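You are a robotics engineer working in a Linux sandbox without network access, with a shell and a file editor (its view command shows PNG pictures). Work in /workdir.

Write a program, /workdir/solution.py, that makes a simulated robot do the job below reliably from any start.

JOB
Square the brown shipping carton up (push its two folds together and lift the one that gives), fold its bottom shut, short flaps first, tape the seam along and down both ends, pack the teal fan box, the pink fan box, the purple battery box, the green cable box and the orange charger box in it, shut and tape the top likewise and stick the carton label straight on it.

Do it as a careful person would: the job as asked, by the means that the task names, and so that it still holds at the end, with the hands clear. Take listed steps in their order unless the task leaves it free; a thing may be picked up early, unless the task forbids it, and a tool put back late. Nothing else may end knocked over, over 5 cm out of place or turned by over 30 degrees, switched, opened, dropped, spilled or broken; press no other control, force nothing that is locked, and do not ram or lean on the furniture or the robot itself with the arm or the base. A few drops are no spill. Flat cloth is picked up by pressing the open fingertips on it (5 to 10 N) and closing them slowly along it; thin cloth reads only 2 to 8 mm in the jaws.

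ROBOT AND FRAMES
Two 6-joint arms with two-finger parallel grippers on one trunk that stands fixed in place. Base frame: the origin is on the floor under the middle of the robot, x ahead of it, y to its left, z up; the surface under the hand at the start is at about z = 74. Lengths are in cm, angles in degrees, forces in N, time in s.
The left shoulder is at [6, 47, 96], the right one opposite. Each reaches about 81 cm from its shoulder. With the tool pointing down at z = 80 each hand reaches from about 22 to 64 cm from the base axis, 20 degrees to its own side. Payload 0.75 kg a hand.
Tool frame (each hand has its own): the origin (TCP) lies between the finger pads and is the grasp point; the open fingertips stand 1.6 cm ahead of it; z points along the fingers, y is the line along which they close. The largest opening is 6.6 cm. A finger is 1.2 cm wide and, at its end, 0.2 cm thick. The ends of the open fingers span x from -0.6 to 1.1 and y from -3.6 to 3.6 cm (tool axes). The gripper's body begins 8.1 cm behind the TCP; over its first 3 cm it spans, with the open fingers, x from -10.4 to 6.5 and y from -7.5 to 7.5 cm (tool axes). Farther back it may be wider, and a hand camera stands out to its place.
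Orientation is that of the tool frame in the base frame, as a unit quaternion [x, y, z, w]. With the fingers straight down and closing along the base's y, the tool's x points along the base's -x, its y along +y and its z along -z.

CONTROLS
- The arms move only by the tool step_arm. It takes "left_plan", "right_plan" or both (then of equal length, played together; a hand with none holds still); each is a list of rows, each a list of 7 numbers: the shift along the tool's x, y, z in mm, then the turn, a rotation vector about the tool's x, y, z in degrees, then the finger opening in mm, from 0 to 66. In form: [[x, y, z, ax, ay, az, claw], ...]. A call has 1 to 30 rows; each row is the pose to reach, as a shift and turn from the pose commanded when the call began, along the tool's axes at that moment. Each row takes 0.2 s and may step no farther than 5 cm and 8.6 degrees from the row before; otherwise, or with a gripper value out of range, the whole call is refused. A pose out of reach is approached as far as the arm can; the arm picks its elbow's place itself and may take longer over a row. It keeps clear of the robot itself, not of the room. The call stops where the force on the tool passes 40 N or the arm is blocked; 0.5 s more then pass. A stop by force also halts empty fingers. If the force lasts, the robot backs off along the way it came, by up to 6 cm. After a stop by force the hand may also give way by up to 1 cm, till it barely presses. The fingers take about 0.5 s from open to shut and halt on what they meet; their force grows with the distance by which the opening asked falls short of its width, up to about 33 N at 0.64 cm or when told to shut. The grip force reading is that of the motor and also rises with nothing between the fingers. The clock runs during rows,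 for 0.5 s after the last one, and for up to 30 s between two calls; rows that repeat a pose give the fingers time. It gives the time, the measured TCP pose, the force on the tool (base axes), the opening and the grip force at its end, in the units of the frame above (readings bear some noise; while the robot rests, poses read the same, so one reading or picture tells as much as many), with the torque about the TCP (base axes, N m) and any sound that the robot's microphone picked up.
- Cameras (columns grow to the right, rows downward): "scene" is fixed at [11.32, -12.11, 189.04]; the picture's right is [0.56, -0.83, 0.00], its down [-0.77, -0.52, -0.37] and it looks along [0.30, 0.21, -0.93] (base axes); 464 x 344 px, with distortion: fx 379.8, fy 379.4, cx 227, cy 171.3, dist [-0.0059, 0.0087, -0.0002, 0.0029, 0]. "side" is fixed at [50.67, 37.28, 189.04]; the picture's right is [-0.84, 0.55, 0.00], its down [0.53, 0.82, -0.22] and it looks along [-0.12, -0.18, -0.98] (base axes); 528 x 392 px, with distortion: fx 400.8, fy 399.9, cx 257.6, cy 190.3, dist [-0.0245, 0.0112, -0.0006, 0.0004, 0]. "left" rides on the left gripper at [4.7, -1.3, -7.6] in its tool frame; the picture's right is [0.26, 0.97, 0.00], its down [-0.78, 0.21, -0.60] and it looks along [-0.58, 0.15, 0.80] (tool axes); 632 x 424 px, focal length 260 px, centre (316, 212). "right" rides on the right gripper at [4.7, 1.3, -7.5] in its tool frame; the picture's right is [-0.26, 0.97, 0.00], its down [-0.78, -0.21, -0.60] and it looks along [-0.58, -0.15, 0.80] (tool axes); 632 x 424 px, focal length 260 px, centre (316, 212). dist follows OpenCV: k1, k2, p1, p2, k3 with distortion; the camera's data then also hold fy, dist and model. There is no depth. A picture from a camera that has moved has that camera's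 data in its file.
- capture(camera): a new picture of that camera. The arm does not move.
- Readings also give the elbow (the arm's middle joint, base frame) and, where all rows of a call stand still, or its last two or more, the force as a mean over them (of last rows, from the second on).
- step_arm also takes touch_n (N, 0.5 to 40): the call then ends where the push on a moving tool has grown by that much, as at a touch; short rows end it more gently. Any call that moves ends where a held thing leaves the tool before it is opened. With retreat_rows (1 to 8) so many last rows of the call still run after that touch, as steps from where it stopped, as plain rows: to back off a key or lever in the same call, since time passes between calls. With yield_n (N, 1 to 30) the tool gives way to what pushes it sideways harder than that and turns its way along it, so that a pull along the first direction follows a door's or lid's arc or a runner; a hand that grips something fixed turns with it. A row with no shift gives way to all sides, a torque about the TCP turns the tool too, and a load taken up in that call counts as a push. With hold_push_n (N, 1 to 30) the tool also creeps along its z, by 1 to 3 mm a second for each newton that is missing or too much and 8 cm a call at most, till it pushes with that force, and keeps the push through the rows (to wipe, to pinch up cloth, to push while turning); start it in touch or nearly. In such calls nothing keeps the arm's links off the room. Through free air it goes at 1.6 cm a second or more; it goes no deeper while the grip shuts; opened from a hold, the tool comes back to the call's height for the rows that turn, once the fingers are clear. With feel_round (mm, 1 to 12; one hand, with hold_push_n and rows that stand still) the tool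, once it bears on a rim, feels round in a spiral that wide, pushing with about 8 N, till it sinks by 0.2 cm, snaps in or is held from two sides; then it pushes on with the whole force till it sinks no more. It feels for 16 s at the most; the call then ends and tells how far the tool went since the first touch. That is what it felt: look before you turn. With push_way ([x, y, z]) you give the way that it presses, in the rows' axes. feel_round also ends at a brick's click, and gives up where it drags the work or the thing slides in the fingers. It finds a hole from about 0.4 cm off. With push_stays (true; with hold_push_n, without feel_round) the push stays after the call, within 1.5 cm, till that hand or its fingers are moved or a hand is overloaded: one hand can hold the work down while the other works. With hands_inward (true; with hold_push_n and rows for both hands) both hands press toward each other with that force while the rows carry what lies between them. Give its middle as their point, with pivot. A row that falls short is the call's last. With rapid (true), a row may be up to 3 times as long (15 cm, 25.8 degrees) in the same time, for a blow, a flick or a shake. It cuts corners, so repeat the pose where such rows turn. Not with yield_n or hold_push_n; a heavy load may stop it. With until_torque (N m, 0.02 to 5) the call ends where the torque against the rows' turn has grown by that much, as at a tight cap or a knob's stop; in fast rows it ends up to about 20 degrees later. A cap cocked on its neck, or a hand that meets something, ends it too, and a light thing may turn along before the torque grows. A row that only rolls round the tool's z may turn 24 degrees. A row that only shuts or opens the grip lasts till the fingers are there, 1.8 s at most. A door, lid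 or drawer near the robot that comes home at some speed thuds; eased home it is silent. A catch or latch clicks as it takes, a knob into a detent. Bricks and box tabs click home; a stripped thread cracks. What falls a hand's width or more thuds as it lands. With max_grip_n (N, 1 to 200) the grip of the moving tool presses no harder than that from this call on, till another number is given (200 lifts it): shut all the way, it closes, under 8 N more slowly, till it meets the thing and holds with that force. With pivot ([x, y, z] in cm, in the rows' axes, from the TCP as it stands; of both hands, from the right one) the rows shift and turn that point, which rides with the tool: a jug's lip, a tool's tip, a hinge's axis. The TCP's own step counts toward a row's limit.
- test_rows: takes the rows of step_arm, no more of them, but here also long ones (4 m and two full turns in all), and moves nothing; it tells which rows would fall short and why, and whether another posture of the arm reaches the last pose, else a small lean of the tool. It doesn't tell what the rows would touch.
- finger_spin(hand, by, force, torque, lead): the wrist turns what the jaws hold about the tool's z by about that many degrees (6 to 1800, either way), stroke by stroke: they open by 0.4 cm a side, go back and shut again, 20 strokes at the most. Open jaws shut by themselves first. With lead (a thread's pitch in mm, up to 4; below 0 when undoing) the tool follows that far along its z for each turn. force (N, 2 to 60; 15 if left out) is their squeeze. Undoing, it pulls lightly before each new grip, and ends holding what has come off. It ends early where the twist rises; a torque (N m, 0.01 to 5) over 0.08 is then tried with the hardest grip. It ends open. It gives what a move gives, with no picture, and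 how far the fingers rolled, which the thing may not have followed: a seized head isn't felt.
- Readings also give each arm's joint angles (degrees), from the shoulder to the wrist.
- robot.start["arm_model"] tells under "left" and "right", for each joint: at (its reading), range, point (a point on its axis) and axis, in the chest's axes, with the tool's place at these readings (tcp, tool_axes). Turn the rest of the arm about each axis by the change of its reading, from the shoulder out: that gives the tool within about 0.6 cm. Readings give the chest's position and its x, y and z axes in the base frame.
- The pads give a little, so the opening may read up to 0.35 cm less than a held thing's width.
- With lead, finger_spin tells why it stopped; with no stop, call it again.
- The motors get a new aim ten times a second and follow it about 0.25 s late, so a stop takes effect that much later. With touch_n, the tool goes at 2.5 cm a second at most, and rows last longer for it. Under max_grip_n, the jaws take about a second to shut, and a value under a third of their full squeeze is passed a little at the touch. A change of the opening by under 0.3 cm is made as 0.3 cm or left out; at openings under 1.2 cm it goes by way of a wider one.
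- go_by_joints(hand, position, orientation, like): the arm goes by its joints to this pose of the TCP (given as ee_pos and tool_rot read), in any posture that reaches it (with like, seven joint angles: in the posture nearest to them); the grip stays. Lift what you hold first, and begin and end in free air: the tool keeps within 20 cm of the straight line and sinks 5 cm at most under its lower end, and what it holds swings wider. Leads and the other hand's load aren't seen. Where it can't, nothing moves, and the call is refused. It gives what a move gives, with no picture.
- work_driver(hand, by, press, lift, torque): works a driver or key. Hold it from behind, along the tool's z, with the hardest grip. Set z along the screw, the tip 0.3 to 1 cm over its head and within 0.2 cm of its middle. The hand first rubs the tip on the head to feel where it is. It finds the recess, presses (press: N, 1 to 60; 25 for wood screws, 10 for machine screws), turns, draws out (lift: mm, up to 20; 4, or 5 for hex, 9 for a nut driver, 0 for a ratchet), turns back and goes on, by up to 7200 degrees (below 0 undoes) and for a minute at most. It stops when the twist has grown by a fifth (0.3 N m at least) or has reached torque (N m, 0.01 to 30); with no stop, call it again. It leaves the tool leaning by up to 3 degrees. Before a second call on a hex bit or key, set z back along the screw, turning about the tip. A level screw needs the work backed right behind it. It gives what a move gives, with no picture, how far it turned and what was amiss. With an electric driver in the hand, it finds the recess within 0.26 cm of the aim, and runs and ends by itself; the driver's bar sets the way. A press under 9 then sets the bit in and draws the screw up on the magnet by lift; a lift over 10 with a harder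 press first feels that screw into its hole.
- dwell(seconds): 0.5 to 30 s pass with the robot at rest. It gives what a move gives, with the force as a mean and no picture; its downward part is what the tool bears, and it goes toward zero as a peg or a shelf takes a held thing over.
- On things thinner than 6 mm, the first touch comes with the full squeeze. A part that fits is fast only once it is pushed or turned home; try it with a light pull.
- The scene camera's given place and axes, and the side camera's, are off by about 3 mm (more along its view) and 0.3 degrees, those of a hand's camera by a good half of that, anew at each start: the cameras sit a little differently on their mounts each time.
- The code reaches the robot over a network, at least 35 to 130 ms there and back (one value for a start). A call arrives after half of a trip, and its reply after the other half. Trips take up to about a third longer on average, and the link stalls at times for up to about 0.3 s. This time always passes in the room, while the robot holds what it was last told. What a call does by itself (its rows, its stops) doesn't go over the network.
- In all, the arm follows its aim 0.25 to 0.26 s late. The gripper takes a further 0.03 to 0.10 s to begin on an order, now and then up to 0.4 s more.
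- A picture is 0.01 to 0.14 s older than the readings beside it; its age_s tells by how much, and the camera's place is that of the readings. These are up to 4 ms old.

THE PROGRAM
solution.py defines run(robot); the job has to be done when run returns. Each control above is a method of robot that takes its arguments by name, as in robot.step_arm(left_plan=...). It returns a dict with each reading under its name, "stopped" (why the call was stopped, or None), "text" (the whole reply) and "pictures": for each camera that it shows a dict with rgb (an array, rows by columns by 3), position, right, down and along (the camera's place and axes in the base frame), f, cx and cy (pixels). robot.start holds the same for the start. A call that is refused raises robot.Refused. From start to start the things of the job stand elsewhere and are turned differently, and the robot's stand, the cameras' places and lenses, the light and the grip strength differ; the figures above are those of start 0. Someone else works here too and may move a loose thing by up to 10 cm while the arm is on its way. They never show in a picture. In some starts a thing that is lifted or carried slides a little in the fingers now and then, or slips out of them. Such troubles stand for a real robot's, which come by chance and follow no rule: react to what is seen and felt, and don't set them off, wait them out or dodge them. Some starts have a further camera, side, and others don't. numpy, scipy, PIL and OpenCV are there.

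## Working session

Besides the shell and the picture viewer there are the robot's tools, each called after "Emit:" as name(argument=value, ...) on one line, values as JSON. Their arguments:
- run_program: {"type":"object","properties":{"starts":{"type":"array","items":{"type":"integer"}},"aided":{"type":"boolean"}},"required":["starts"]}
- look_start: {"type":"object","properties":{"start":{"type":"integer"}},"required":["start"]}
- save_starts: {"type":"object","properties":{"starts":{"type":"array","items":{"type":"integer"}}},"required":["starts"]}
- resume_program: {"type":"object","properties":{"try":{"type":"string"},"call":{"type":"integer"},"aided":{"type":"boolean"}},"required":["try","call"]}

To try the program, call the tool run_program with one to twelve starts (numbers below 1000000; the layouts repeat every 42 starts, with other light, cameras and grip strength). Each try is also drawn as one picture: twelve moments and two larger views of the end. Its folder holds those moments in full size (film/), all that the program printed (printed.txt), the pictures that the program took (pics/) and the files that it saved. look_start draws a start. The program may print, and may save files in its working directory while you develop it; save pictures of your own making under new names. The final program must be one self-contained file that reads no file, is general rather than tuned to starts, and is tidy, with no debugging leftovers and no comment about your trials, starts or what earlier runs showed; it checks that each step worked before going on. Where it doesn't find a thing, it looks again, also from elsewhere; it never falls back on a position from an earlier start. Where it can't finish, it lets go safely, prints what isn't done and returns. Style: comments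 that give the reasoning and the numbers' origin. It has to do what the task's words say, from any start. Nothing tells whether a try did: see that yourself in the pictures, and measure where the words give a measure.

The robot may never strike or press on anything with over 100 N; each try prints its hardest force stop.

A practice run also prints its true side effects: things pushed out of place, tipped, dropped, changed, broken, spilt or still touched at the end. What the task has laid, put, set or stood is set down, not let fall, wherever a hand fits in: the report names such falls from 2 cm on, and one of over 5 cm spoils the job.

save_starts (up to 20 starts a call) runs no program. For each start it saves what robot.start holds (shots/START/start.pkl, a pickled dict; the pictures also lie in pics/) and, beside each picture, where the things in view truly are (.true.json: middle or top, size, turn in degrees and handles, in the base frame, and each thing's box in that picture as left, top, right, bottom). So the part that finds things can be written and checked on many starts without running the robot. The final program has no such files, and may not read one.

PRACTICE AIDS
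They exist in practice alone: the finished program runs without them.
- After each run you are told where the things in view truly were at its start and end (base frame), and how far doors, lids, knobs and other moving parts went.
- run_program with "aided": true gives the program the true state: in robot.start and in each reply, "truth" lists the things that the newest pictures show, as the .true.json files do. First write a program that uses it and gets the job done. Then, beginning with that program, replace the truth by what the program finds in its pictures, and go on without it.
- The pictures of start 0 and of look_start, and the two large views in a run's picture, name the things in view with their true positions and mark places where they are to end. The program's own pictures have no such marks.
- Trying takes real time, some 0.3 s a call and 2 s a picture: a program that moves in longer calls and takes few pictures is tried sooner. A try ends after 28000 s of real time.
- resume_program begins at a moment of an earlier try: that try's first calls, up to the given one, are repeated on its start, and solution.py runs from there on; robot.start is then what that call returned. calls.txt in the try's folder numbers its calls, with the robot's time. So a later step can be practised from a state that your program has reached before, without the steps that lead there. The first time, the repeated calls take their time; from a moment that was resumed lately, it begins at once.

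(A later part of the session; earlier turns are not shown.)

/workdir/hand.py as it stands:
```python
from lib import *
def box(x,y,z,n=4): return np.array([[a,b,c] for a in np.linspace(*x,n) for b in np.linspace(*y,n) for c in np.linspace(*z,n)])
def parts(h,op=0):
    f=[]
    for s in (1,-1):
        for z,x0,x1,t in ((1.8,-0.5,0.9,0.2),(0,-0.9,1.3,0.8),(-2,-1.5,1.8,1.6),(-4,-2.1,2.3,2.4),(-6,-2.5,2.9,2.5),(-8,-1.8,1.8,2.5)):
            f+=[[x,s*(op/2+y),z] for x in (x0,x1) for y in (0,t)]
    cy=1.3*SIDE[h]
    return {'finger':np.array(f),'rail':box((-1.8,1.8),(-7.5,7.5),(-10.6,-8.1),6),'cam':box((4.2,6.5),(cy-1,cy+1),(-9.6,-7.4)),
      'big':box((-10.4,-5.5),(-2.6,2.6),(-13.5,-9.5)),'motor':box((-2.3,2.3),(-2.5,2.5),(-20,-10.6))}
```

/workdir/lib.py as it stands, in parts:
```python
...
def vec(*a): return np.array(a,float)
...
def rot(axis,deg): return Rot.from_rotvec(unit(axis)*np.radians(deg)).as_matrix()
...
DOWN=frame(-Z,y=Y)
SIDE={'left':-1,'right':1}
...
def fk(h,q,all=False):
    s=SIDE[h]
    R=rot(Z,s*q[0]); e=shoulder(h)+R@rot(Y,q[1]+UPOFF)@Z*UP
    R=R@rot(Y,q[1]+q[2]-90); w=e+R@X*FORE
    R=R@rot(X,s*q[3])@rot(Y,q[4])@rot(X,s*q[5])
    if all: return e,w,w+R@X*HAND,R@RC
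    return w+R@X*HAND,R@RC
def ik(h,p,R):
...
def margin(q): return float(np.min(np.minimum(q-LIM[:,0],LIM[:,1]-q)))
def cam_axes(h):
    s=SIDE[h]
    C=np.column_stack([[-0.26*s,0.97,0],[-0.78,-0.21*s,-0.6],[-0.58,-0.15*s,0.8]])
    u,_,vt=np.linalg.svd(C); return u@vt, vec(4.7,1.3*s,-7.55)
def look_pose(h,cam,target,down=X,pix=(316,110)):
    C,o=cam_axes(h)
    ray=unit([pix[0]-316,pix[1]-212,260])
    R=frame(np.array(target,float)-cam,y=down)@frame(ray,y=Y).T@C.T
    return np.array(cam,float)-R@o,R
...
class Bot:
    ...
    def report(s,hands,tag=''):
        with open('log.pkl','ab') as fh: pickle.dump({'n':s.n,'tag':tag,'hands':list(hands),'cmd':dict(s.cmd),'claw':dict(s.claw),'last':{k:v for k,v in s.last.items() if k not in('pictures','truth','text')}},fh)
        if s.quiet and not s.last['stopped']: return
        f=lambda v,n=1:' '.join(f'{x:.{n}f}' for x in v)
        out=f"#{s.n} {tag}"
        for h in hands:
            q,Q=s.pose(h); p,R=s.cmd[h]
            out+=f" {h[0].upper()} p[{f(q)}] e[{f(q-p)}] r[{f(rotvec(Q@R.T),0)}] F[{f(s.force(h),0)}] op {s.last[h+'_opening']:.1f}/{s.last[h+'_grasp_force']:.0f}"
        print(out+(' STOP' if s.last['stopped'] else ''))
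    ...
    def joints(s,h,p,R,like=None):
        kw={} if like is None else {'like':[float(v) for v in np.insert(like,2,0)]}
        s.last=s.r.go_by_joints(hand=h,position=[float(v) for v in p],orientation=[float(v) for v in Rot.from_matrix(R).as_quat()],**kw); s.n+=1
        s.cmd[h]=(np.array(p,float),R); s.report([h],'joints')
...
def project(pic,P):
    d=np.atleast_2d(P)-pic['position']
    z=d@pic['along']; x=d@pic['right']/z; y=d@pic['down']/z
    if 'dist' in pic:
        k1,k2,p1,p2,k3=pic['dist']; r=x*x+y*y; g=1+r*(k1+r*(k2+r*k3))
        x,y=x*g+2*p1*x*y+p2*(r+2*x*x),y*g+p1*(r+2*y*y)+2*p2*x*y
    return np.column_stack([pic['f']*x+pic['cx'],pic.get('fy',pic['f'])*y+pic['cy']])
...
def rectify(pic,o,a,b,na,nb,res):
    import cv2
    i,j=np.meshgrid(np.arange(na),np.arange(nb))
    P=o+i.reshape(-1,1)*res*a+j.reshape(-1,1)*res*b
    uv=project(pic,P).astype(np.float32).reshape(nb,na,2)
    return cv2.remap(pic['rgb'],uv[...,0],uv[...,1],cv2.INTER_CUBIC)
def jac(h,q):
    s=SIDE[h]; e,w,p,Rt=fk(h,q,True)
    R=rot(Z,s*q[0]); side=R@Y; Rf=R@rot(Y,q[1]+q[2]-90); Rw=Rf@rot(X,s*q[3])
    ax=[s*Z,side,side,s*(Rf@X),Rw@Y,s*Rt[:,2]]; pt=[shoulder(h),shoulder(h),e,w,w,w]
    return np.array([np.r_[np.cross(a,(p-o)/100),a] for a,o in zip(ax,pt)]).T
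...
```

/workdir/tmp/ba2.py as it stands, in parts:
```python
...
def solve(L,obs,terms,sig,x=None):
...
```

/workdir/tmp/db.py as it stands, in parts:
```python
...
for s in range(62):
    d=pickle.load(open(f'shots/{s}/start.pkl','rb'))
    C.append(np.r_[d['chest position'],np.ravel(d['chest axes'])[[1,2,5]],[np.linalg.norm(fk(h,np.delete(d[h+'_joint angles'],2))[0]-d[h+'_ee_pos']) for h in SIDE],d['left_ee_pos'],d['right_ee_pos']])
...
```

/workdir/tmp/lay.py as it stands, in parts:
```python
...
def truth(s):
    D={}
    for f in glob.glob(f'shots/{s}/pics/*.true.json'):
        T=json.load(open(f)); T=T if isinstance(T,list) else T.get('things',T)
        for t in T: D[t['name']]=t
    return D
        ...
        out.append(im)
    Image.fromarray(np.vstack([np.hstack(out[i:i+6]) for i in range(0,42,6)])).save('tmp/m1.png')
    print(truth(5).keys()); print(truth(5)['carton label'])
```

```bash
cd /workdir && for r in 013 014 015 016 017; do echo "== $r"; sed -n '4,$p' runs/${r}_start13/solution.py; grep -E "^    T" runs/${r}_start13/printed.txt | cut -c1-90 | tail -12; done; grep -E "^#" runs/013_start13/printed.txt | cut -c1-200 | tail -12
```

```text
== 013
def run(robot):
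    b=Bot(robot)
    c={'centre':[31.8,21.4,74.2],'yaw':-85}
    for t in robot.start['truth']:
        if t['name']=='brown shipping carton': c=t
    print(c)
    C=rot(Z,c['yaw']+90); o=vec(*c['centre'][:2],74)
    def P(x,y,z): return o+C@vec(x,y,z)
    def hand(h,y,z,tilt,x=0):
        s=SIDE[h]
        R=C@rot(X,s*tilt)@DOWN
        return P(x,y,z)-1.8*R[:,2],R,0
    T=32
    b.move(right=([32,-14,95],DOWN,0),left=([32,36,100],DOWN,0))
    b.move(right=hand('right',-32.2,6,T),left=hand('left',13.8,6,T))
    b.move(right=hand('right',-32.2,-1.2,T),left=hand('left',13.8,-1.2,T),step=1.0,hold=2)
    z0={h:b.pose(h)[0][2]-hand(h,0,0,T)[0][2] for h in SIDE}
    print('table',z0)
    b.shot('side','left','right',name='a'); b.flaps()
    H={'left':0.35,'right':0.95}
    want={'right':hand('right',-31.6,z0['right']+H['right'],T),'left':hand('left',13.4,z0['left']+H['left'],T)}
    b.move(**want); servo(b,want,n=4)
    print('want',want['left'][0],want['right'][0])
    ey=C@Y
    want={'right':hand('right',-30.3,z0['right']+H['right'],T),'left':hand('left',12.3,z0['left']+H['left'],T)}
    servo(b,want,n=1,step=0.3)
    b.shot('side','left','right',name='b'); b.flaps()
    for k in range(14):
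        if k>=2: want['right']=hand('right',-30.3,z0['right']+H['right']+min(2,(k-1)*0.7),T)
        servo(b,want,n=1,free={h:ey for h in SIDE},push={h:ey*SIDE[h]*0.5 for h in SIDE},hold=1)
        b.shot('side'); b.flaps()
        w=b.thing('left wall') or b.thing('right wall')
        if b.last['stopped'] or (w and w['now']>12): break
    b.shot('side','scene','left','right',name='sq')
    T C [31.6, 20.8, 74.3] yaw -85.0 tilt 0 | btf 0.0 | bw 178.0 | lbf 0.0 | ltf 0.0 | lw 
    T C [31.8, 20.3, 74.3] yaw -85.0 tilt 1 | btf 0.0 | bw 178.0 | lbf 0.0 | ltf 0.0 | lw 
    T C [31.8, 19.8, 74.3] yaw -85.0 tilt 1 | btf 0.0 | bw 178.0 | lbf 0.0 | ltf 0.0 | lw 
    T C [31.9, 19.3, 74.3] yaw -85.0 tilt 0 | bbf 0.0 | btf 0.0 | bw 178.0 | ltf 0.0 | lw 
    T C [31.9, 18.9, 74.2] yaw -85.0 tilt 0 | bbf 0.0 | btf 0.0 | bw 178.0 | ltf 0.0 | lw 
    T C [32.0, 18.6, 74.2] yaw -85.0 tilt 0 | bbf 0.0 | btf 0.0 | bw 178.0 | ltf 0.0 | lw 
    T C [32.1, 18.1, 74.2] yaw -85.0 tilt 0 | bbf 0.0 | btf 0.0 | bw 178.0 | ltf 0.0 | lw 
    T C [32.1, 17.7, 74.2] yaw -85.0 tilt 0 | bbf 0.0 | btf 0.0 | bw 178.0 | ltf 0.0 | lw 
    T C [32.1, 17.2, 74.2] yaw -85.0 tilt 0 | bbf 0.0 | btf 0.0 | bw 178.0 | ltf 0.0 | lw 
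    T C [32.1, 16.7, 74.2] yaw -85.0 tilt 0 | bbf 0.0 | btf 0.0 | bw 178.0 | ltf 0.0 | lw 
    T C [32.1, 16.2, 74.2] yaw -85.0 tilt 0 | bbf 0.0 | btf 0.0 | bw 178.0 | ltf 0.0 | lw 
    T C [32.2, 15.7, 74.2] yaw -85.0 tilt 0 | bbf 0.0 | btf 0.0 | bw 178.0 | ltf 0.0 | lw 
== 014
def run(robot):
    b=Bot(robot)
    c={'centre':[31.7,21.4,74.2],'yaw':-85}
    C=rot(Z,c['yaw']+90); o=vec(*c['centre'][:2],74)
    def P(x,y,z): return o+C@vec(x,y,z)
    def hand(h,y,z,tilt,x=0):
        s=SIDE[h]
        R=C@rot(X,s*tilt)@DOWN
        return P(x,y,z)-1.8*R[:,2],R,0
    T=12
    b.quiet=True
    b.move(right=([32,-14,95],DOWN,0),left=([32,36,100],DOWN,0))
    b.move(right=hand('right',-32.2,6,T),left=hand('left',13.8,6,T))
    b.move(right=hand('right',-32.2,-0.8,T),left=hand('left',13.8,-0.4,T),step=1.0,hold=2)
    z0={h:b.pose(h)[0][2]-hand(h,0,0,T)[0][2] for h in SIDE}
    print('table',z0)
    ey=C@Y
    want={'right':hand('right',-30.0,z0['right'],T),'left':hand('left',12.0,z0['left'],T)}
    b.quiet=False
    b.move(**want,step=0.4)
    b.shot('scene','left','right',name='b'); b.flaps()
    for k in range(16):
        if k>=2: want['right']=hand('right',-30.3,z0['right']+min(1.5,(k-1)*0.5),T)
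        want['left'][0][2]=b.pose('left')[0][2]+np.clip((b.force('left')[2]-3)*0.03,-0.1,0.3)
        fl=b.force('left')@ey
        servo(b,want,n=1,free={'right':ey},push={'right':ey*0.6},hold=1,gain=0.8)
        b.shot('scene'); b.flaps()
        w=b.angle()
        if b.last['stopped'] or (w and w>12): break
    b.shot('side','scene','left','right',name='sq')
    T C [31.7, 21.5, 74.2] -85/0 bw 178.0 lw 2.0 rw 2.0
    T C [31.7, 21.5, 74.3] -85/0 bw 178.0 lw 2.0 rw 2.0
    T C [31.7, 21.5, 74.3] -85/0 bw 178.0 lw 2.0 rw 2.0
    T C [31.7, 21.5, 74.3] -85/0 bw 178.0 lw 2.0 rw 2.0
    T C [31.7, 21.5, 74.3] -85/0 bw 178.0 lw 2.0 rw 2.0
    T C [31.7, 21.5, 74.3] -85/0 bw 178.0 lw 2.0 rw 2.0
    T C [31.7, 21.4, 74.2] -85/0 bw 177.4 lw 2.7 rw 2.7
    T C [31.7, 21.4, 74.2] -85/0 bw 175.1 lw 4.9 rw 4.9
    T C [31.7, 21.4, 74.2] -85/0 bw 175.1 lw 4.9 rw 4.9
    T C [31.7, 21.4, 74.2] -85/0 bw 175.0 lw 5.0 rw 5.0
    T C [31.8, 21.4, 74.2] -85/0 bw 178.0 lw 2.0 rw 2.0
== 015
def run(robot):
    b=Bot(robot)
    c={'centre':[31.7,21.4,74.2],'yaw':-85}
    C=rot(Z,c['yaw']+90); o=vec(*c['centre'][:2],74)
    def P(x,y,z): return o+C@vec(x,y,z)
    def hand(h,y,z,tilt,x=0,F=None):
        s=SIDE[h]
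        R=C@rot(X,s*tilt)@DOWN
        p=P(x,y,z)-1.8*R[:,2]
        if F is not None: p,R=loaded(h,p,R,C@F,b.q(h))
        return p,R,0
    T=12
    b.quiet=True
    b.move(right=([32,-14,95],DOWN,0),left=([32,36,100],DOWN,0))
    b.move(right=hand('right',-32.2,6,T),left=hand('left',13.8,6,T))
    b.move(right=hand('right',-32.2,-0.8,T),left=hand('left',13.8,-0.4,T),step=1.0,hold=2)
    b.quiet=False
    def both(th,f,lift=0):
        a=np.radians(th); slide=18*(1-np.cos(a))*0.8
        yl=12.7-slide; yr=yl-43.4+18*(1-np.cos(a)); 
        return dict(right=hand('right',yr,-0.3+18*(np.sin(a)-0.035),T+th*0.3,F=vec(0,f,lift)),left=hand('left',yl,-0.1,min(48,T+th*0.5),F=vec(0,-f,-2)))
    b.move(**both(2,4),step=0.4)
    b.move(**both(2,20),step=0.8,hold=1)
    b.shot('scene'); b.flaps()
    for th,f in ((6,20),(10,20),(15,16),(25,12),(40,8),(60,6),(75,5),(90,5)):
        b.move(**both(th,f,3),step=0.8,turn=3,hold=1)
        b.shot('scene','side',name=f't{th}'); b.flaps()
        if b.last['stopped']: return
    for th in (80,70,60,50,40):
        b.move(right=hand('right',12.7-14.4-25.4-18*np.cos(np.radians(th)),17,39),step=0.8,hold=1)
        b.shot('scene','side',name=f'r{th}'); b.flaps()
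    T C [31.7, 21.9, 74.2] -85/0 bw 178.0 lw 2.0 rw 2.0
    T C [31.9, 21.8, 74.2] -86/0 bw 178.0 lw 2.0 rw 2.0
    T C [31.8, 21.7, 74.2] -86/0 bw 174.0 lw 6.0 rw 6.0
    T C [31.9, 21.7, 74.2] -86/0 bw 167.6 lw 12.4 rw 12.4
    T C [32.1, 21.1, 74.2] -85/0 bw 155.5 lw 24.5 rw 24.5
    T C [32.1, 19.1, 74.2] -85/0 bw 139.2 lw 40.8 rw 40.8
    T C [32.1, 18.9, 74.4] -86/1 bw 139.7 lw 40.3 rw 40.3
== 016
def run(robot):
    b=Bot(robot)
    c={'centre':[31.7,21.4,74.2],'yaw':-85}
    C=rot(Z,c['yaw']+90); o=vec(*c['centre'][:2],74)
    def P(x,y,z): return o+C@vec(x,y,z)
    def hand(h,y,z,tilt,x=0,F=None):
        s=SIDE[h]
        R=C@rot(X,s*tilt)@DOWN
        p=P(x,y,z)-1.8*R[:,2]
        if F is not None: p,R=loaded(h,p,R,C@F,b.q(h))
        return p,R,0
    def yl(th): return 12.7-18*(1-np.cos(np.radians(min(th,90))))*0.8
    def both(th,f,lift=0):
        a=np.radians(th)
        yr=yl(th)-43.4+18*(1-np.cos(a))
        return dict(right=hand('right',yr,-0.8+18*(np.sin(a)-0.035),12+min(th,90)*0.3,F=vec(0,f,lift)),left=hand('left',yl(th),0.4,min(48,12+th*0.5),F=vec(0,-f,0)))
    for th,f in ((45,6),(60,4),(75,3),(90,3)):
        b.move(**both(th,f,1),step=0.8,turn=3,hold=1)
        b.shot('scene','side',name=f't{th}'); b.flaps()
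        if b.last['stopped']: return
    for th in (80,70,60,50,40):
        b.move(right=hand('right',yl(90)-25.4-18*np.cos(np.radians(th)),15,39),step=0.8,hold=1)
        b.shot('scene','side',name=f'r{th}'); b.flaps()
    b.dwell(5); b.shot('scene'); b.flaps()
    T C [32.0, 18.1, 74.3] -85/1 bw 135.4 lw 44.6 rw 44.6
    T C [32.0, 15.2, 74.2] -85/0 bw 120.4 lbf -2.5 lw 59.7 rw 59.7
    T C [32.1, 11.6, 74.3] -85/0 bw 103.6 lbf -1.2 lw 76.4 rw 76.4
    T C [32.1, 7.2, 74.4] -86/1 bw 85.4 ftf 0.1 lbf -2.1 lw 94.6 rw 94.6
    T C [32.0, 7.1, 74.4] -86/1 bw 97.2 lbf -1.4 lw 82.8 rw 82.8
    T C [31.9, 7.0, 74.7] -86/2 bw 109.8 lbf -1.4 lw 70.2 rw 70.2
    T C [32.1, 6.8, 74.6] -85/2 bw 119.0 lbf -1.3 lw 61.0 rw 61.0
    T C [32.1, 6.8, 74.2] -85/0 bw 156.2 lbf -1.3 lw 23.8 rw 23.8
    T C [32.1, 6.8, 74.2] -85/0 bw 156.2 lbf -1.3 lw 23.8 rw 23.8
    T C [32.1, 6.8, 74.2] -85/0 bw 156.2 lbf -1.3 lw 23.8 rw 23.8
== 017
def run(robot):
    b=Bot(robot)
    c={'centre':[32.1,7.2,74.2],'yaw':-85}
    C=rot(Z,c['yaw']+90); o=vec(*c['centre'][:2],74)
    def P(x,y,z): return o+C@vec(x,y,z)
    def hand(h,y,z,tilt,x=0,F=None):
        s=SIDE[h]
        R=C@rot(X,s*tilt)@DOWN
        p=P(x,y,z)-1.8*R[:,2]
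        if F is not None: p,R=loaded(h,p,R,C@F,b.q(h))
        return p,R,0
    b.quiet=True
    b.move(left=hand('left',18,4,48),step=1.5)
    b.shot('scene'); b.flaps()
    b.move(left=hand('left',18,17,30),step=1.5)
    def both(th,gap=0):
        a=np.radians(th); y=-18*np.cos(a); z=18*np.sin(a)
        return dict(right=hand('right',y-12.7-gap,z-1.2,30),left=hand('left',y+12.7+gap,z-1.2,30))
    b.quiet=False
    b.move(**both(94),step=1)
    b.shot('scene'); b.flaps()
    for top in (115,135):
        for th in (105,top,90):
            b.move(**both(th),step=0.8,hold=1)
            b.shot('scene','side',name=f'o{top}_{th}'); b.flaps()
        b.move(**both(90,4),step=0.8,hold=5); b.shot('scene'); b.flaps()
        b.dwell(5); b.shot('scene'); b.flaps()
        b.move(**both(90),step=0.8,hold=1)
    T C [32.1, 7.2, 74.2] -86/0 bw 86.7 lbf -1.3 lw 93.3 rw 93.3
    T C [32.1, 7.2, 74.2] -86/0 bw 85.6 lbf -0.9 lw 94.4 rw 94.4
    T C [32.3, 7.3, 74.2] -86/0 bw 75.1 lbf -0.9 lw 104.9 rw 104.9
    T C [32.3, 7.3, 74.2] -86/0 bw 64.5 lbf 1.4 lw 115.5 rw 115.5
    T C [32.1, 7.1, 74.3] -85/1 bw 88.5 lbf -1.5 lw 91.5 rw 91.5
    T C [32.2, 7.2, 74.2] -86/0 bw 101.0 lbf -1.5 lw 79.0 rw 79.0
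    T C [32.2, 7.2, 74.2] -86/0 bw 101.6 lbf -1.5 lw 78.4 rw 78.4
    T C [32.3, 7.3, 74.2] -86/0 bw 74.9 lbf -1.4 lw 105.1 rw 105.1
    T C [33.2, 6.5, 74.7] -85/3 bw 45.0 lbf 0.6 lw 135.0 rw 135.0
    T C [33.0, 1.5, 74.2] -85/0 bw 70.8 lbf -1.5 lw 109.2 rw 109.2
    T C [33.0, 1.5, 74.2] -85/0 bw 83.6 lbf -1.5 lw 96.4 rw 96.4
    T C [33.0, 1.5, 74.2] -85/0 bw 83.8 lbf -1.5 lw 96.2 rw 96.2
#32 t=23.3  l p [31.03 30.61 76.18] err [0.   0.5  0.01] [-0.1  0.5  0.8] F [-2.9  3.9  6.3] M [-0.1, 0.07, -0.04] op 0.0 0.5 q [ 14.  21. 143.  82.  30. -58.] 
#32 t=23.3  r p [34.24 -5.39 78.16] err [ 0.15 -0.11  0.74] [ 0.3 -0.7 -0. ] F [-2.5 -2.9  1.1] M [0.03, -0.08, -0.13] op 0.0 25.6 q [ 47.  35. 102.  51.  30.  -1.] 
#34 t=24.3  l p [31.09 30.11 76.2 ] err [0.14 0.51 0.06] [0.1 0.3 1.1] F [-2.3  5.8  9.7] M [-0.09, 0.07, -0.08] op 0.0 0.2 q [ 15.  21. 142.  82.  30. -57.] 
#34 t=24.3  r p [33.98 -4.87 77.87] err [ 0.11 -0.07  0.64] [ 0.2 -0.8  0.1] F [-3.5 -3.2  1.7] M [0.01, -0.12, -0.11] op 0.0 24.5 q [ 48.  36. 101.  51.  30.   0.] 
#36 t=25.3  l p [31.11 29.74 76.18] err [0.25 0.65 0.08] [0.  0.2 1.3] F [-3.   5.7 12.2] M [-0.04, 0.11, -0.08] op 0.0 0.6 q [ 16.  21. 142.  83.  30. -58.] 
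#36 t=25.3  r p [33.94 -4.48 77.94] err [ 0.09 -0.18  0.64] [ 0.4 -0.5  0.4] F [-3.1 -2.6  1.2] M [0.01, -0.15, -0.05] op 0.0 25.4 q [ 48.  36. 100.  51.  31.   1.] 
#38 t=26.3  l p [31.04 29.14 76.17] err [0.26 0.56 0.1 ] [-0.1 -0.2  1.2] F [-1.6  5.6  9.7] M [-0.1, 0.08, -0.11] op 0.0 0.3 q [ 17.  21. 142.  84.  30. -58.] 
#38 t=26.3  r p [33.76 -4.03 77.96] err [-0.06 -0.23  0.65] [ 0.1 -0.2  0.5] F [-1.8 -2.7  1.1] M [0.0, 0.13, 0.06] op 0.0 25.0 q [ 48.  36. 100.  50.  31.   3.] 
#40 t=27.3  l p [30.97 28.66 76.18] err [0.17 0.58 0.13] [-0.2 -0.1  1.3] F [-3.7  5.3 10.4] M [-0.04, 0.06, -0.07] op 0.0 0.4 q [ 18.  21. 142.  84.  30. -56.] 
#40 t=27.3  r p [33.95 -3.49 78.06] err [ 0.02 -0.2   0.76] [ 0.  -0.3  0.6] F [-1.  -3.1  3.2] M [0.01, 0.11, 0.07] op 0.0 25.1 q [49. 37. 99. 49. 30.  4.] 
#42 t=28.4  l p [31.05 28.23 76.12] err [0.12 0.64 0.1 ] [-0.1  0.1  1.1] F [-3.9  6.7 13.8] M [-0.12, 0.14, -0.12] op 0.03 0.4 q [ 19.  22. 141.  83.  29. -55.] 
#42 t=28.4  r p [33.8  -2.96 78.  ] err [-0.02 -0.17  0.8 ] [ 0.1 -0.3  0.5] F [-2.3 -3.5  1.6] M [0.05, 0.09, 0.03] op 0.0 25.1 q [49. 37. 98. 49. 30.  5.] 
```

```bash
cd /workdir && python3 - <<'E'
import sys; sys.path.insert(0,'tmp')
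from lib import *
out=[]
for s in (1,3,6,9,14,19,20,23,28,30,36,39,41,45,50,57):
    d=pickle.load(open(f'shots/{s}/start.pkl','rb'))
    best=min(('scene','side'),key=lambda c:d['pictures'][c]['along'][2] if c in d['pictures'] else 0)
    im=rectify(d['pictures'][best],vec(85,70,75),-Y,-X,440,250,0.3)
    import cv2
    cv2.putText(im,f'{s} {best}',(2,12),0,0.45,(255,255,0))
    for x in (20,40,60): cv2.line(im,(0,int((85-x)/.3)),(8,int((85-x)/.3)),(255,0,0))
    out.append(im)
Image.fromarray(np.vstack([np.hstack(out[i:i+4]) for i in range(0,16,4)])).save('tmp/m1.png')
for s in range(0,62,3):
    d=pickle.load(open(f'shots/{s}/start.pkl','rb'))
    print(s,*[(c,np.round(d['pictures'][c]['position']).astype(int).tolist(),round(float(np.degrees(np.arcsin(-d['pictures'][c]['along'][2])))),round(d['pictures'][c]['f'])) for c in ('scene','side')])
E
```

```text
0 ('scene', [11, -12, 189], 68, 380) ('side', [51, 37, 189], 77, 401)
3 ('scene', [70, -85, 110], 16, 464) ('side', [14, 39, 184], 71, 416)
6 ('scene', [70, -77, 127], 28, 356) ('side', [6, -6, 188], 72, 418)
9 ('scene', [44, -91, 122], 24, 403) ('side', [-13, 1, 220], 68, 521)
12 ('scene', [-11, -73, 125], 22, 404) ('side', [18, 10, 189], 79, 388)
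15 ('scene', [-26, -64, 130], 23, 389) ('side', [12, 7, 189], 78, 380)
18 ('scene', [71, -115, 145], 27, 465) ('side', [2, 42, 223], 70, 521)
21 ('scene', [68, -78, 121], 24, 386) ('side', [19, 11, 190], 80, 407)
24 ('scene', [-3, -3, 219], 70, 465) ('side', [68, 2, 186], 73, 428)
27 ('scene', [31, -84, 132], 30, 358) ('side', [7, 2, 190], 73, 413)
30 ('scene', [35, -114, 120], 14, 465) ('side', [28, 2, 187], 72, 411)
33 ('scene', [5, -79, 129], 24, 403) ('side', [-1, 21, 223], 72, 521)
36 ('scene', [-32, -103, 142], 22, 465) ('side', [9, -18, 187], 68, 387)
39 ('scene', [12, 4, 196], 79, 423) ('side', [66, -1, 230], 81, 501)
42 ('scene', [-4, 14, 186], 67, 395) ('side', [71, -11, 186], 70, 372)
45 ('scene', [1, -77, 130], 29, 422) ('side', [13, 8, 189], 77, 460)
48 ('scene', [52, -86, 121], 24, 389) ('side', [-1, 46, 217], 69, 521)
51 ('scene', [50, -94, 107], 13, 465) ('side', [-27, -59, 194], 47, 521)
54 ('scene', [60, -84, 122], 25, 380) ('side', [-7, 37, 215], 68, 521)
57 ('scene', [-60, -76, 142], 23, 465) ('side', [4, 13, 187], 72, 438)
60 ('scene', [19, -94, 110], 13, 388) ('side', [5, -3, 189], 74, 400)
```

View /workdir/tmp/m1.png

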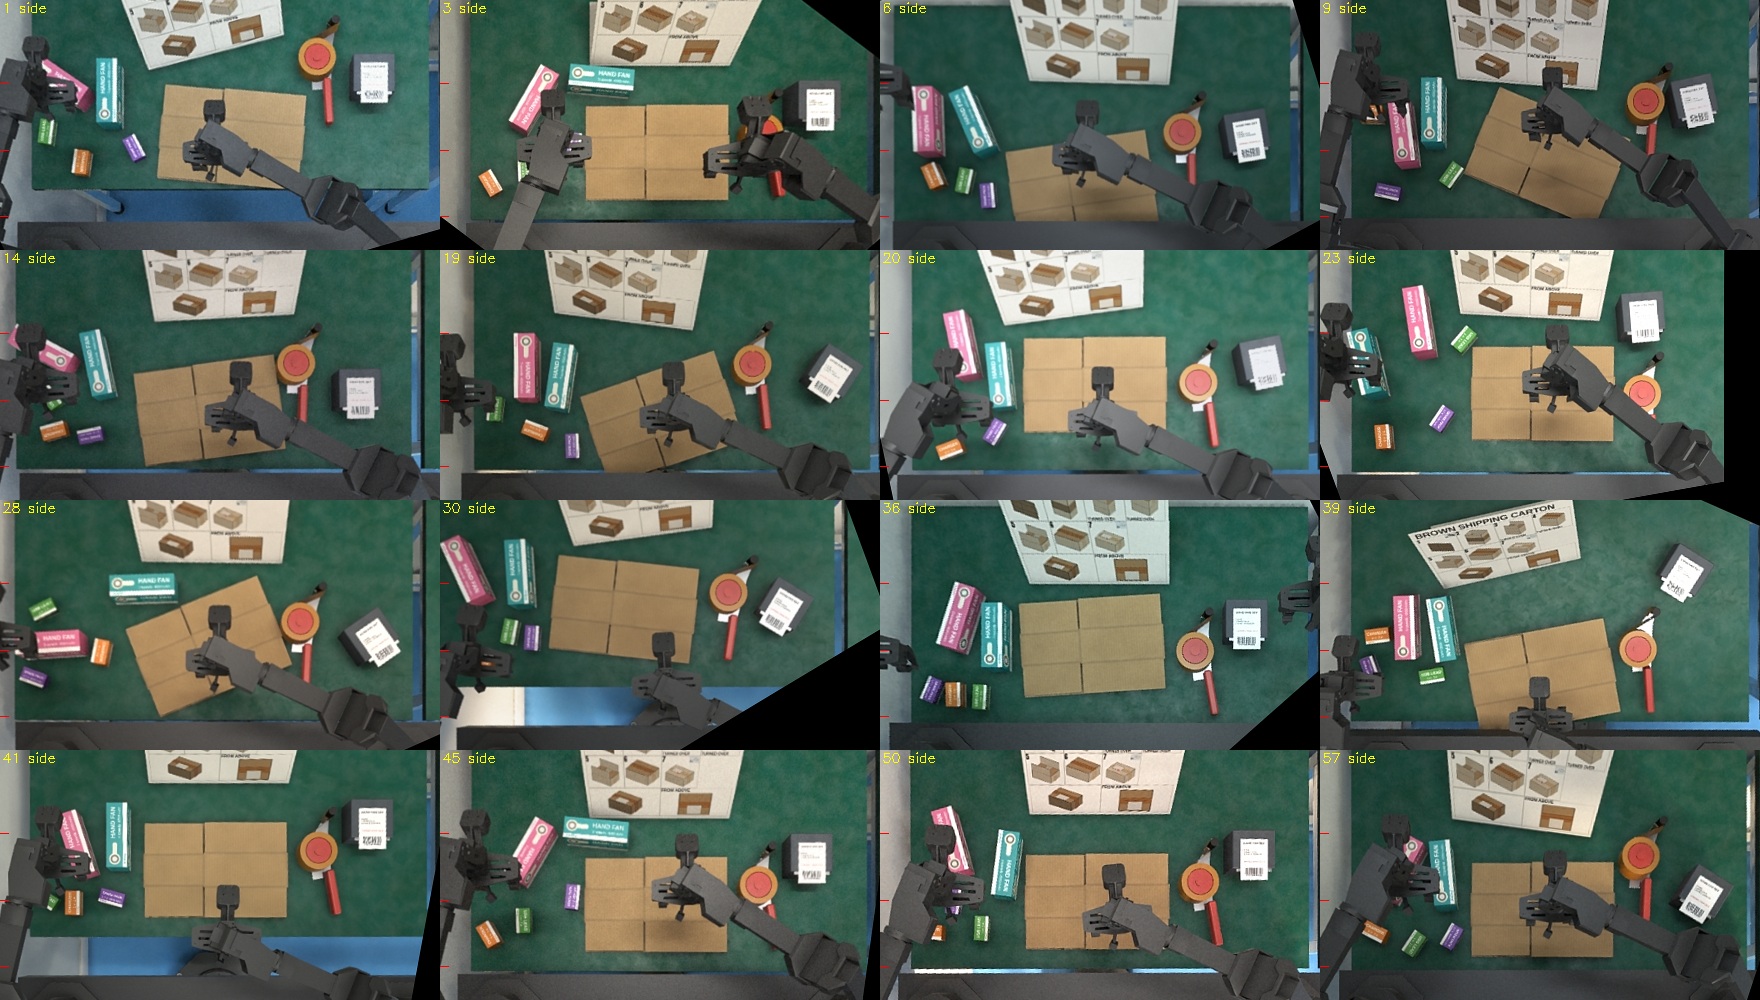

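```bash
cd /workdir && cat > tmp/design.py <<'E'
import sys; sys.path.insert(0,'/workdir'); sys.path.insert(0,'/workdir/tmp')
from lib import *
from hand import parts
rng=np.random.default_rng(int(sys.argv[1]))
L=[l for l in pickle.load(open('runs/061_start0/cal.pkl','rb')) if 'h' in l]
free={h:np.percentile([l['pic']['rgb'].max(2) for l in L if l['h']==h],80,axis=0)>115 for h in SIDE}
PTS=np.array([vec(66+0.6*t,y,74+0.8*t) for t in np.linspace(2,28,5) for y in np.linspace(-10,26,7)])
def cam(h,q,x):
    p,R=fk(h,q+x[:6]); C,o=cam_axes(h)
    return p+R@(o+x[6:9]),R@C@Rot.from_rotvec(np.radians(x[9:])).as_matrix()
def pr(h,q,x,P):
    p,C=cam(h,q,x); d=(P-p)@C; return d[:,:2]/d[:,2:]*260+[316,212],d[:,2]
def clear(h,q):
    e,w,p,R=fk(h,q,True); P=np.vstack(list(parts(h,6.6).values()))@R.T+p
    return P[:,2].min()>86 and w[2]>93 and P[:,0].max()<54 and (P[P[:,0]<20,2]>90).all() and (-SIDE[h]*(P[:,1]-2)).min()>3
def cand(h):
    while True:
        c=vec(rng.uniform(22,45),2-SIDE[h]*rng.uniform(8,32),rng.uniform(92,118))
        p,R=look_pose(h,c,vec(72,8,84),down=rot(X,rng.uniform(-180,180))@Z,pix=(rng.uniform(200,430),rng.uniform(70,110)))
        s=ik(h,p,R)
        if not s or margin(s[0])<10 or s[0][4]<25 or s[0][2]<20 or not clear(h,s[0]): continue
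        q=s[0].round(); uv,z=pr(h,q,np.zeros(12),PTS); u=uv.astype(int)
        ok=(z>0)&(u[:,0]>10)&(u[:,0]<620)&(u[:,1]>10)&(u[:,1]<414); ok[ok]=free[h][u[ok,1],u[ok,0]]
        if ok.sum()<20: continue
        J=np.zeros((len(PTS),2,24+3*len(PTS))); o=0 if h=='left' else 12
        for j in range(12): J[:,:,o+j]=(pr(h,q,1e-3*np.eye(12)[j],PTS)[0]-uv)/1e-3
        for j in range(3): J[np.arange(len(PTS)),:,24+3*np.arange(len(PTS))+j]=(pr(h,q,np.zeros(12),PTS+1e-3*np.eye(3)[j])[0]-uv)/1e-3
        J=J[ok].reshape(-1,J.shape[2])/0.7
        return q,J.T@J
prior=np.diag(np.r_[np.tile(1/vec(1.5,.4,.4,2.5,2.5,2.5,.17,.17,.17,.17,.17,.17)**2,2),np.ones(3*len(PTS))*1e-4])
T=[]
for h in SIDE:
    for p,R in ((vec(35,-SIDE[h]*10,80),DOWN),(vec(45,-SIDE[h]*40,78),DOWN),(vec(35,-SIDE[h]*8,92),rot(X,SIDE[h]*55)@DOWN),(vec(26,-SIDE[h]*12,87),rot(Y,-65)@DOWN)):
        J=np.zeros((3,len(prior))); o=0 if h=='left' else 12; J[:,o:o+6]=jac(h,ik(h,p,R)[0])[:3]*100*np.pi/180; T.append(J)
T=np.vstack(T)
cost=lambda H:np.sqrt(np.trace(T@np.linalg.solve(H,T.T))/8)
C={h:[cand(h) for _ in range(250)] for h in SIDE}
N=int(sys.argv[2]); sel={h:list(range(N)) for h in SIDE}
tot=lambda:prior+sum(C[h][i][1] for h in SIDE for i in sel[h])
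for it in range(3):
    for h in SIDE:
        for k in range(N):
            H=tot()-C[h][sel[h][k]][1]; sel[h][k]=int(np.argmin([cost(H+c[1])+(i in sel[h] and i!=sel[h][k]) for i,c in enumerate(C[h])]))
    print(cost(tot()))
print(np.sqrt(np.diag(np.linalg.inv(tot())))[:24].reshape(2,12))
for h in SIDE:
    for i in sel[h]: q=C[h][i][0]; print(h,q.astype(int).tolist(),fk(h,q)[0].round(),fk(h,q)[1][:,2],cam(h,q,np.zeros(12))[0].round())
E
OMP_NUM_THREADS=1 python3 tmp/design.py 0 5
```

```text
0.07453426690707934
0.06516447155791226
0.06391813071067468
[[0.06 0.07 0.06 0.03 0.03 0.18 0.07 0.07 0.08 0.08 0.12 0.14]
 [0.06 0.07 0.06 0.02 0.02 0.18 0.06 0.07 0.05 0.06 0.11 0.14]]
left [45, 9, 82, -11, 49, 148] [ 46.  11. 109.] [ 0.56 -0.35 -0.75] [ 43.  10. 117.]
left [59, -34, 165, -120, 48, -80] [ 30.  32. 101.] [ 0.94 -0.31 -0.16] [ 23.  32. 107.]
left [82, -1, 122, -67, 80, -58] [ 28.  20. 102.] [ 0.89  0.18 -0.42] [ 23.  20. 110.]
left [49, 19, 123, -146, 54, 18] [47. 14. 98.] [ 0.93 -0.38 -0.05] [ 41.  20. 101.]
left [4, -25, 139, 83, 39, -15] [ 39.  32. 106.] [ 0.63 -0.67 -0.39] [ 31.  34. 110.]
right [74, -14, 146, -102, 51, 90] [ 30. -20. 100.] [ 0.89  0.34 -0.3 ] [ 22. -25.  99.]
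right [39, 21, 57, 17, 69, -32] [ 46.  -7. 112.] [ 0.24  0.55 -0.8 ] [ 42. -14. 115.]
right [63, -12, 144, -146, 27, -64] [ 29. -13. 100.] [ 0.64  0.7  -0.32] [ 24. -16. 107.]
right [64, 22, 114, -116, 63, -80] [42. -9. 99.] [ 0.98  0.18 -0.06] [ 35.  -9. 104.]
right [19, 15, 119, 105, 41, -158] [ 48. -19.  95.] [ 0.42  0.81 -0.4 ] [ 44. -28.  93.]
```

```bash
cd /workdir && python3 - <<'E'
s=open('tmp/design.py').read()
a=s.index("def cand(h)"); b=s.index("prior=")
s=s[:a]+'''def info(h,q):
    uv,z=pr(h,q,np.zeros(12),PTS); u=uv.astype(int)
    ok=(z>0)&(u[:,0]>10)&(u[:,0]<620)&(u[:,1]>10)&(u[:,1]<414); ok[ok]=free[h][u[ok,1],u[ok,0]]
    if ok.sum()<17: return None
    J=np.zeros((len(PTS),2,24+3*len(PTS))); o=0 if h=='left' else 12
    for j in range(12): J[:,:,o+j]=(pr(h,q,1e-3*np.eye(12)[j],PTS)[0]-uv)/1e-3
    for j in range(3): J[np.arange(len(PTS)),:,24+3*np.arange(len(PTS))+j]=(pr(h,q,np.zeros(12),PTS+1e-3*np.eye(3)[j])[0]-uv)/1e-3
    J=J[ok].reshape(-1,J.shape[2])/0.7
    return J.T@J
def cand():
    h='left'
    while True:
        c=vec(rng.uniform(22,42),rng.uniform(10,30),rng.uniform(95,118))
        p,R=look_pose(h,c,vec(72,0,84),down=rot(X,rng.uniform(-180,180))@Z,pix=(rng.uniform(200,430),rng.uniform(70,110)))
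        s=ik(h,p,R)
        if not s or margin(s[0])<10 or s[0][4]<25 or s[0][2]<20 or not clear(h,s[0]) or abs(s[0][3])>110 or abs(s[0][5])>120 or p[0]>45: continue
        q=s[0].round(); I=[info(h,q) for h in SIDE]
        if I[0] is not None and I[1] is not None: return q,I[0]+I[1]
'''+s[b:s.index("C={h:")]+'''C=[cand() for _ in range(200)]
N=int(sys.argv[2]); sel=list(range(N))
tot=lambda:prior+sum(C[i][1] for i in sel)
for it in range(3):
    for k in range(N):
        H=tot()-C[sel[k]][1]; sel[k]=int(np.argmin([cost(H+c[1])+(i in sel and i!=sel[k]) for i,c in enumerate(C)]))
print(cost(tot()))
import itertools
home=ik('left',vec(30,36,106),DOWN)[0]
def length(o):
    Q=[home]+[C[i][0] for i in o]+[home]
    return sum(np.abs(a-b).max()+1000*(not all(clear('left',a+(b-a)*t) for t in np.linspace(0,1,9))) for a,b in zip(Q,Q[1:]))
o=min(itertools.permutations(sel),key=length); print(length(o))
h='left'
for i in o: q=C[i][0]; print(q.astype(int).tolist(),fk(h,q)[0].round(),fk(h,q)[1][:,2],cam(h,q,np.zeros(12))[0].round())
'''
s=s.replace("(P[:,1]-2)).min()>3","(P[:,1])).min()>4")
open('tmp/design2.py','w').write(s)
E
OMP_NUM_THREADS=1 python3 tmp/design2.py 0 5
```

```text
0.0761331899952347
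499.0
[65, -25, 143, -76, 47, 91] [ 31.  26. 102.] [ 0.86 -0.17 -0.48] [ 23.  28. 101.]
[52, 8, 89, -29, 49, 18] [ 43.  11. 107.] [ 0.64 -0.22 -0.74] [ 36.  15. 109.]
[25, -2, 113, 56, 32, -74] [ 45.  19. 104.] [ 0.44 -0.69 -0.58] [ 39.  26. 104.]
[70, -29, 143, -90, 34, -83] [ 28.  20. 106.] [ 0.78 -0.52 -0.34] [ 24.  23. 113.]
[82, 1, 122, -72, 73, -43] [ 29.  16. 101.] [ 0.91  0.04 -0.41] [ 23.  19. 108.]
```

```bash
cd /workdir && cat > tmp/colours.py <<'E'
import sys; sys.path.insert(0,'/workdir'); sys.path.insert(0,'/workdir/tmp')
from lib import *
from lay import truth
import cv2
cols={'teal':(0,200,200),'pink':(255,100,200),'purple':(140,0,200),'green':(80,200,0),'orange':(255,120,0),'carton':(150,100,40),'red':(255,0,0),'roll':(200,200,0),'table':(0,90,40),'label':(0,0,255),'feeder':(90,90,90)}
S={k:[] for k in cols}
for s in range(62):
    d=pickle.load(open(f'shots/{s}/start.pkl','rb')); D=truth(s)
    for c,pic in d['pictures'].items():
        seen={t['name']:t for t in json.load(open(f'shots/{s}/pics/000_{c}.true.json'))['things']}
        im=pic['rgb']; hsv=cv2.cvtColor(im,cv2.COLOR_RGB2HSV)
        def take(k,P):
            uv=project(pic,P).astype(int); ok=(uv[:,0]>=0)&(uv[:,0]<im.shape[1])&(uv[:,1]>=0)&(uv[:,1]<im.shape[0])&((P-pic['position'])@pic['along']>0)
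            if ok.sum()>len(P)*0.7: S[k].append((s,c,np.median(im[uv[ok,1],uv[ok,0]],0)))
        grid=lambda a,b:np.array([[i*a,j*b,0] for i in np.linspace(-1,1,7) for j in np.linspace(-1,1,7)])
        if c in SIDE: continue
        for n,t in seen.items():
            if 'box' not in t: continue
            G=rot(Z,t.get('yaw',0)); ctr=np.array(t['centre'])
            if n.endswith(' box'): take(n.split()[0],ctr+Z*t['size'][2]/2+grid(t['size'][0]*.35,t['size'][1]*.3)@G.T)
            if n=='carton label': take('label',ctr+grid(2,4)@G.T)
            if n.endswith('back wall'): take('carton',ctr+grid(5,5))
            if n.endswith('gun'): take('red',ctr+G@vec(3.1,.85,2.9)+grid(1.5,1.5)); take('roll',ctr+G@vec(3.1,.85,2.6)+np.array([rot(Z,a)@X*4.6 for a in range(0,360,10)]))
        m=(hsv[...,0]>60)&(hsv[...,0]<90)&(hsv[...,1]>60); S['table'].append((s,c,np.median(im[m],0)))
im=np.full((700,900,3),255,np.uint8)
for k,L in S.items():
    if not L: continue
    C=np.array([l[2] for l in L]); hsv=cv2.cvtColor((C[None]/255).astype(np.float32),cv2.COLOR_RGB2HSV)[0]
    hsv[:,0]=(hsv[:,0]+(60 if k in('red','pink') else 0))%360-(60 if k in('red','pink') else 0)
    ok=hsv[:,1]>(0.25 if k!='label' else -1)
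    print(k,len(C),np.percentile(hsv[ok]*[1,100,255],[2,50,98],axis=0).round().T.tolist())
E
python3 tmp/colours.py
```

```text
teal 124 [[159.0, 174.0, 183.0], [26.0, 34.0, 49.0], [133.0, 173.0, 230.0]]
pink 124 [[-29.0, -12.0, 3.0], [25.0, 34.0, 44.0], [169.0, 214.0, 252.0]]
purple 123 [[208.0, 274.0, 297.0], [26.0, 31.0, 42.0], [69.0, 141.0, 220.0]]
green 119 [[79.0, 104.0, 124.0], [27.0, 36.0, 49.0], [89.0, 150.0, 207.0]]
orange 120 [[14.0, 26.0, 34.0], [35.0, 55.0, 69.0], [113.0, 201.0, 246.0]]
carton 110 [[29.0, 34.0, 41.0], [33.0, 45.0, 50.0], [119.0, 160.0, 214.0]]
red 28 [[0.0, 4.0, 8.0], [45.0, 60.0, 70.0], [155.0, 190.0, 237.0]]
roll 28 [[20.0, 30.0, 35.0], [45.0, 59.0, 69.0], [147.0, 182.0, 235.0]]
table 124 [[145.0, 156.0, 165.0], [39.0, 46.0, 55.0], [65.0, 85.0, 112.0]]
label 124 [[0.0, 58.0, 291.0], [0.0, 3.0, 13.0], [216.0, 249.0, 255.0]]
```

```bash
cd /workdir && cat > tmp/cls.py <<'E'
import sys; sys.path.insert(0,'/workdir')
from lib import *
import cv2
def classes(rgb):
    im=cv2.GaussianBlur(rgb.astype(np.float32),(0,0),0.6)
    H,S,V=cv2.split(cv2.cvtColor(im,cv2.COLOR_RGB2HSV))
    green=(H>135)&(H<175)&(S>0.3)&(V>30)
    h0,v0=(np.median(H[green]),np.median(V[green])) if green.sum()>500 else (156,85)
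    col=(S>0.22)&(S*V>14)
    band=lambda a,b:col&((H-a)%360<(b-a)%360)
    out={'table':band(h0-22,h0+12),'teal':band(h0+12,205),'green':band(65,h0-22),'purple':band(245,305),'pink':band(305,352),'red':band(352,13),'brown':band(13,55)}
    out['orange']=band(13,34)&(S>0.62)
    out['white']=~col&(V>1.6*v0)
    return out
PAL={'table':(0,70,30),'teal':(0,220,220),'green':(100,255,0),'purple':(140,0,220),'pink':(255,120,200),'red':(255,0,0),'brown':(150,110,60),'orange':(255,150,0),'white':(255,255,255)}
def paint(rgb):
    o=np.zeros_like(rgb)
    for k,m in classes(rgb).items(): o[m]=PAL[k]
    return o
if __name__=='__main__':
    out=[]
    for s,c in ((6,'side'),(28,'side'),(36,'side'),(39,'side'),(3,'left'),(9,'left'),(36,'left'),(30,'scene')):
        im=pickle.load(open(f'shots/{s}/start.pkl','rb'))['pictures'][c]['rgb']
        out+=[cv2.resize(a,(470,330),interpolation=cv2.INTER_AREA) for a in (im,paint(im))]
    Image.fromarray(np.vstack([np.hstack(out[i:i+4]) for i in range(0,16,4)])).save('tmp/m1.png')
E
python3 tmp/cls.py
```

```text
(no output)
```

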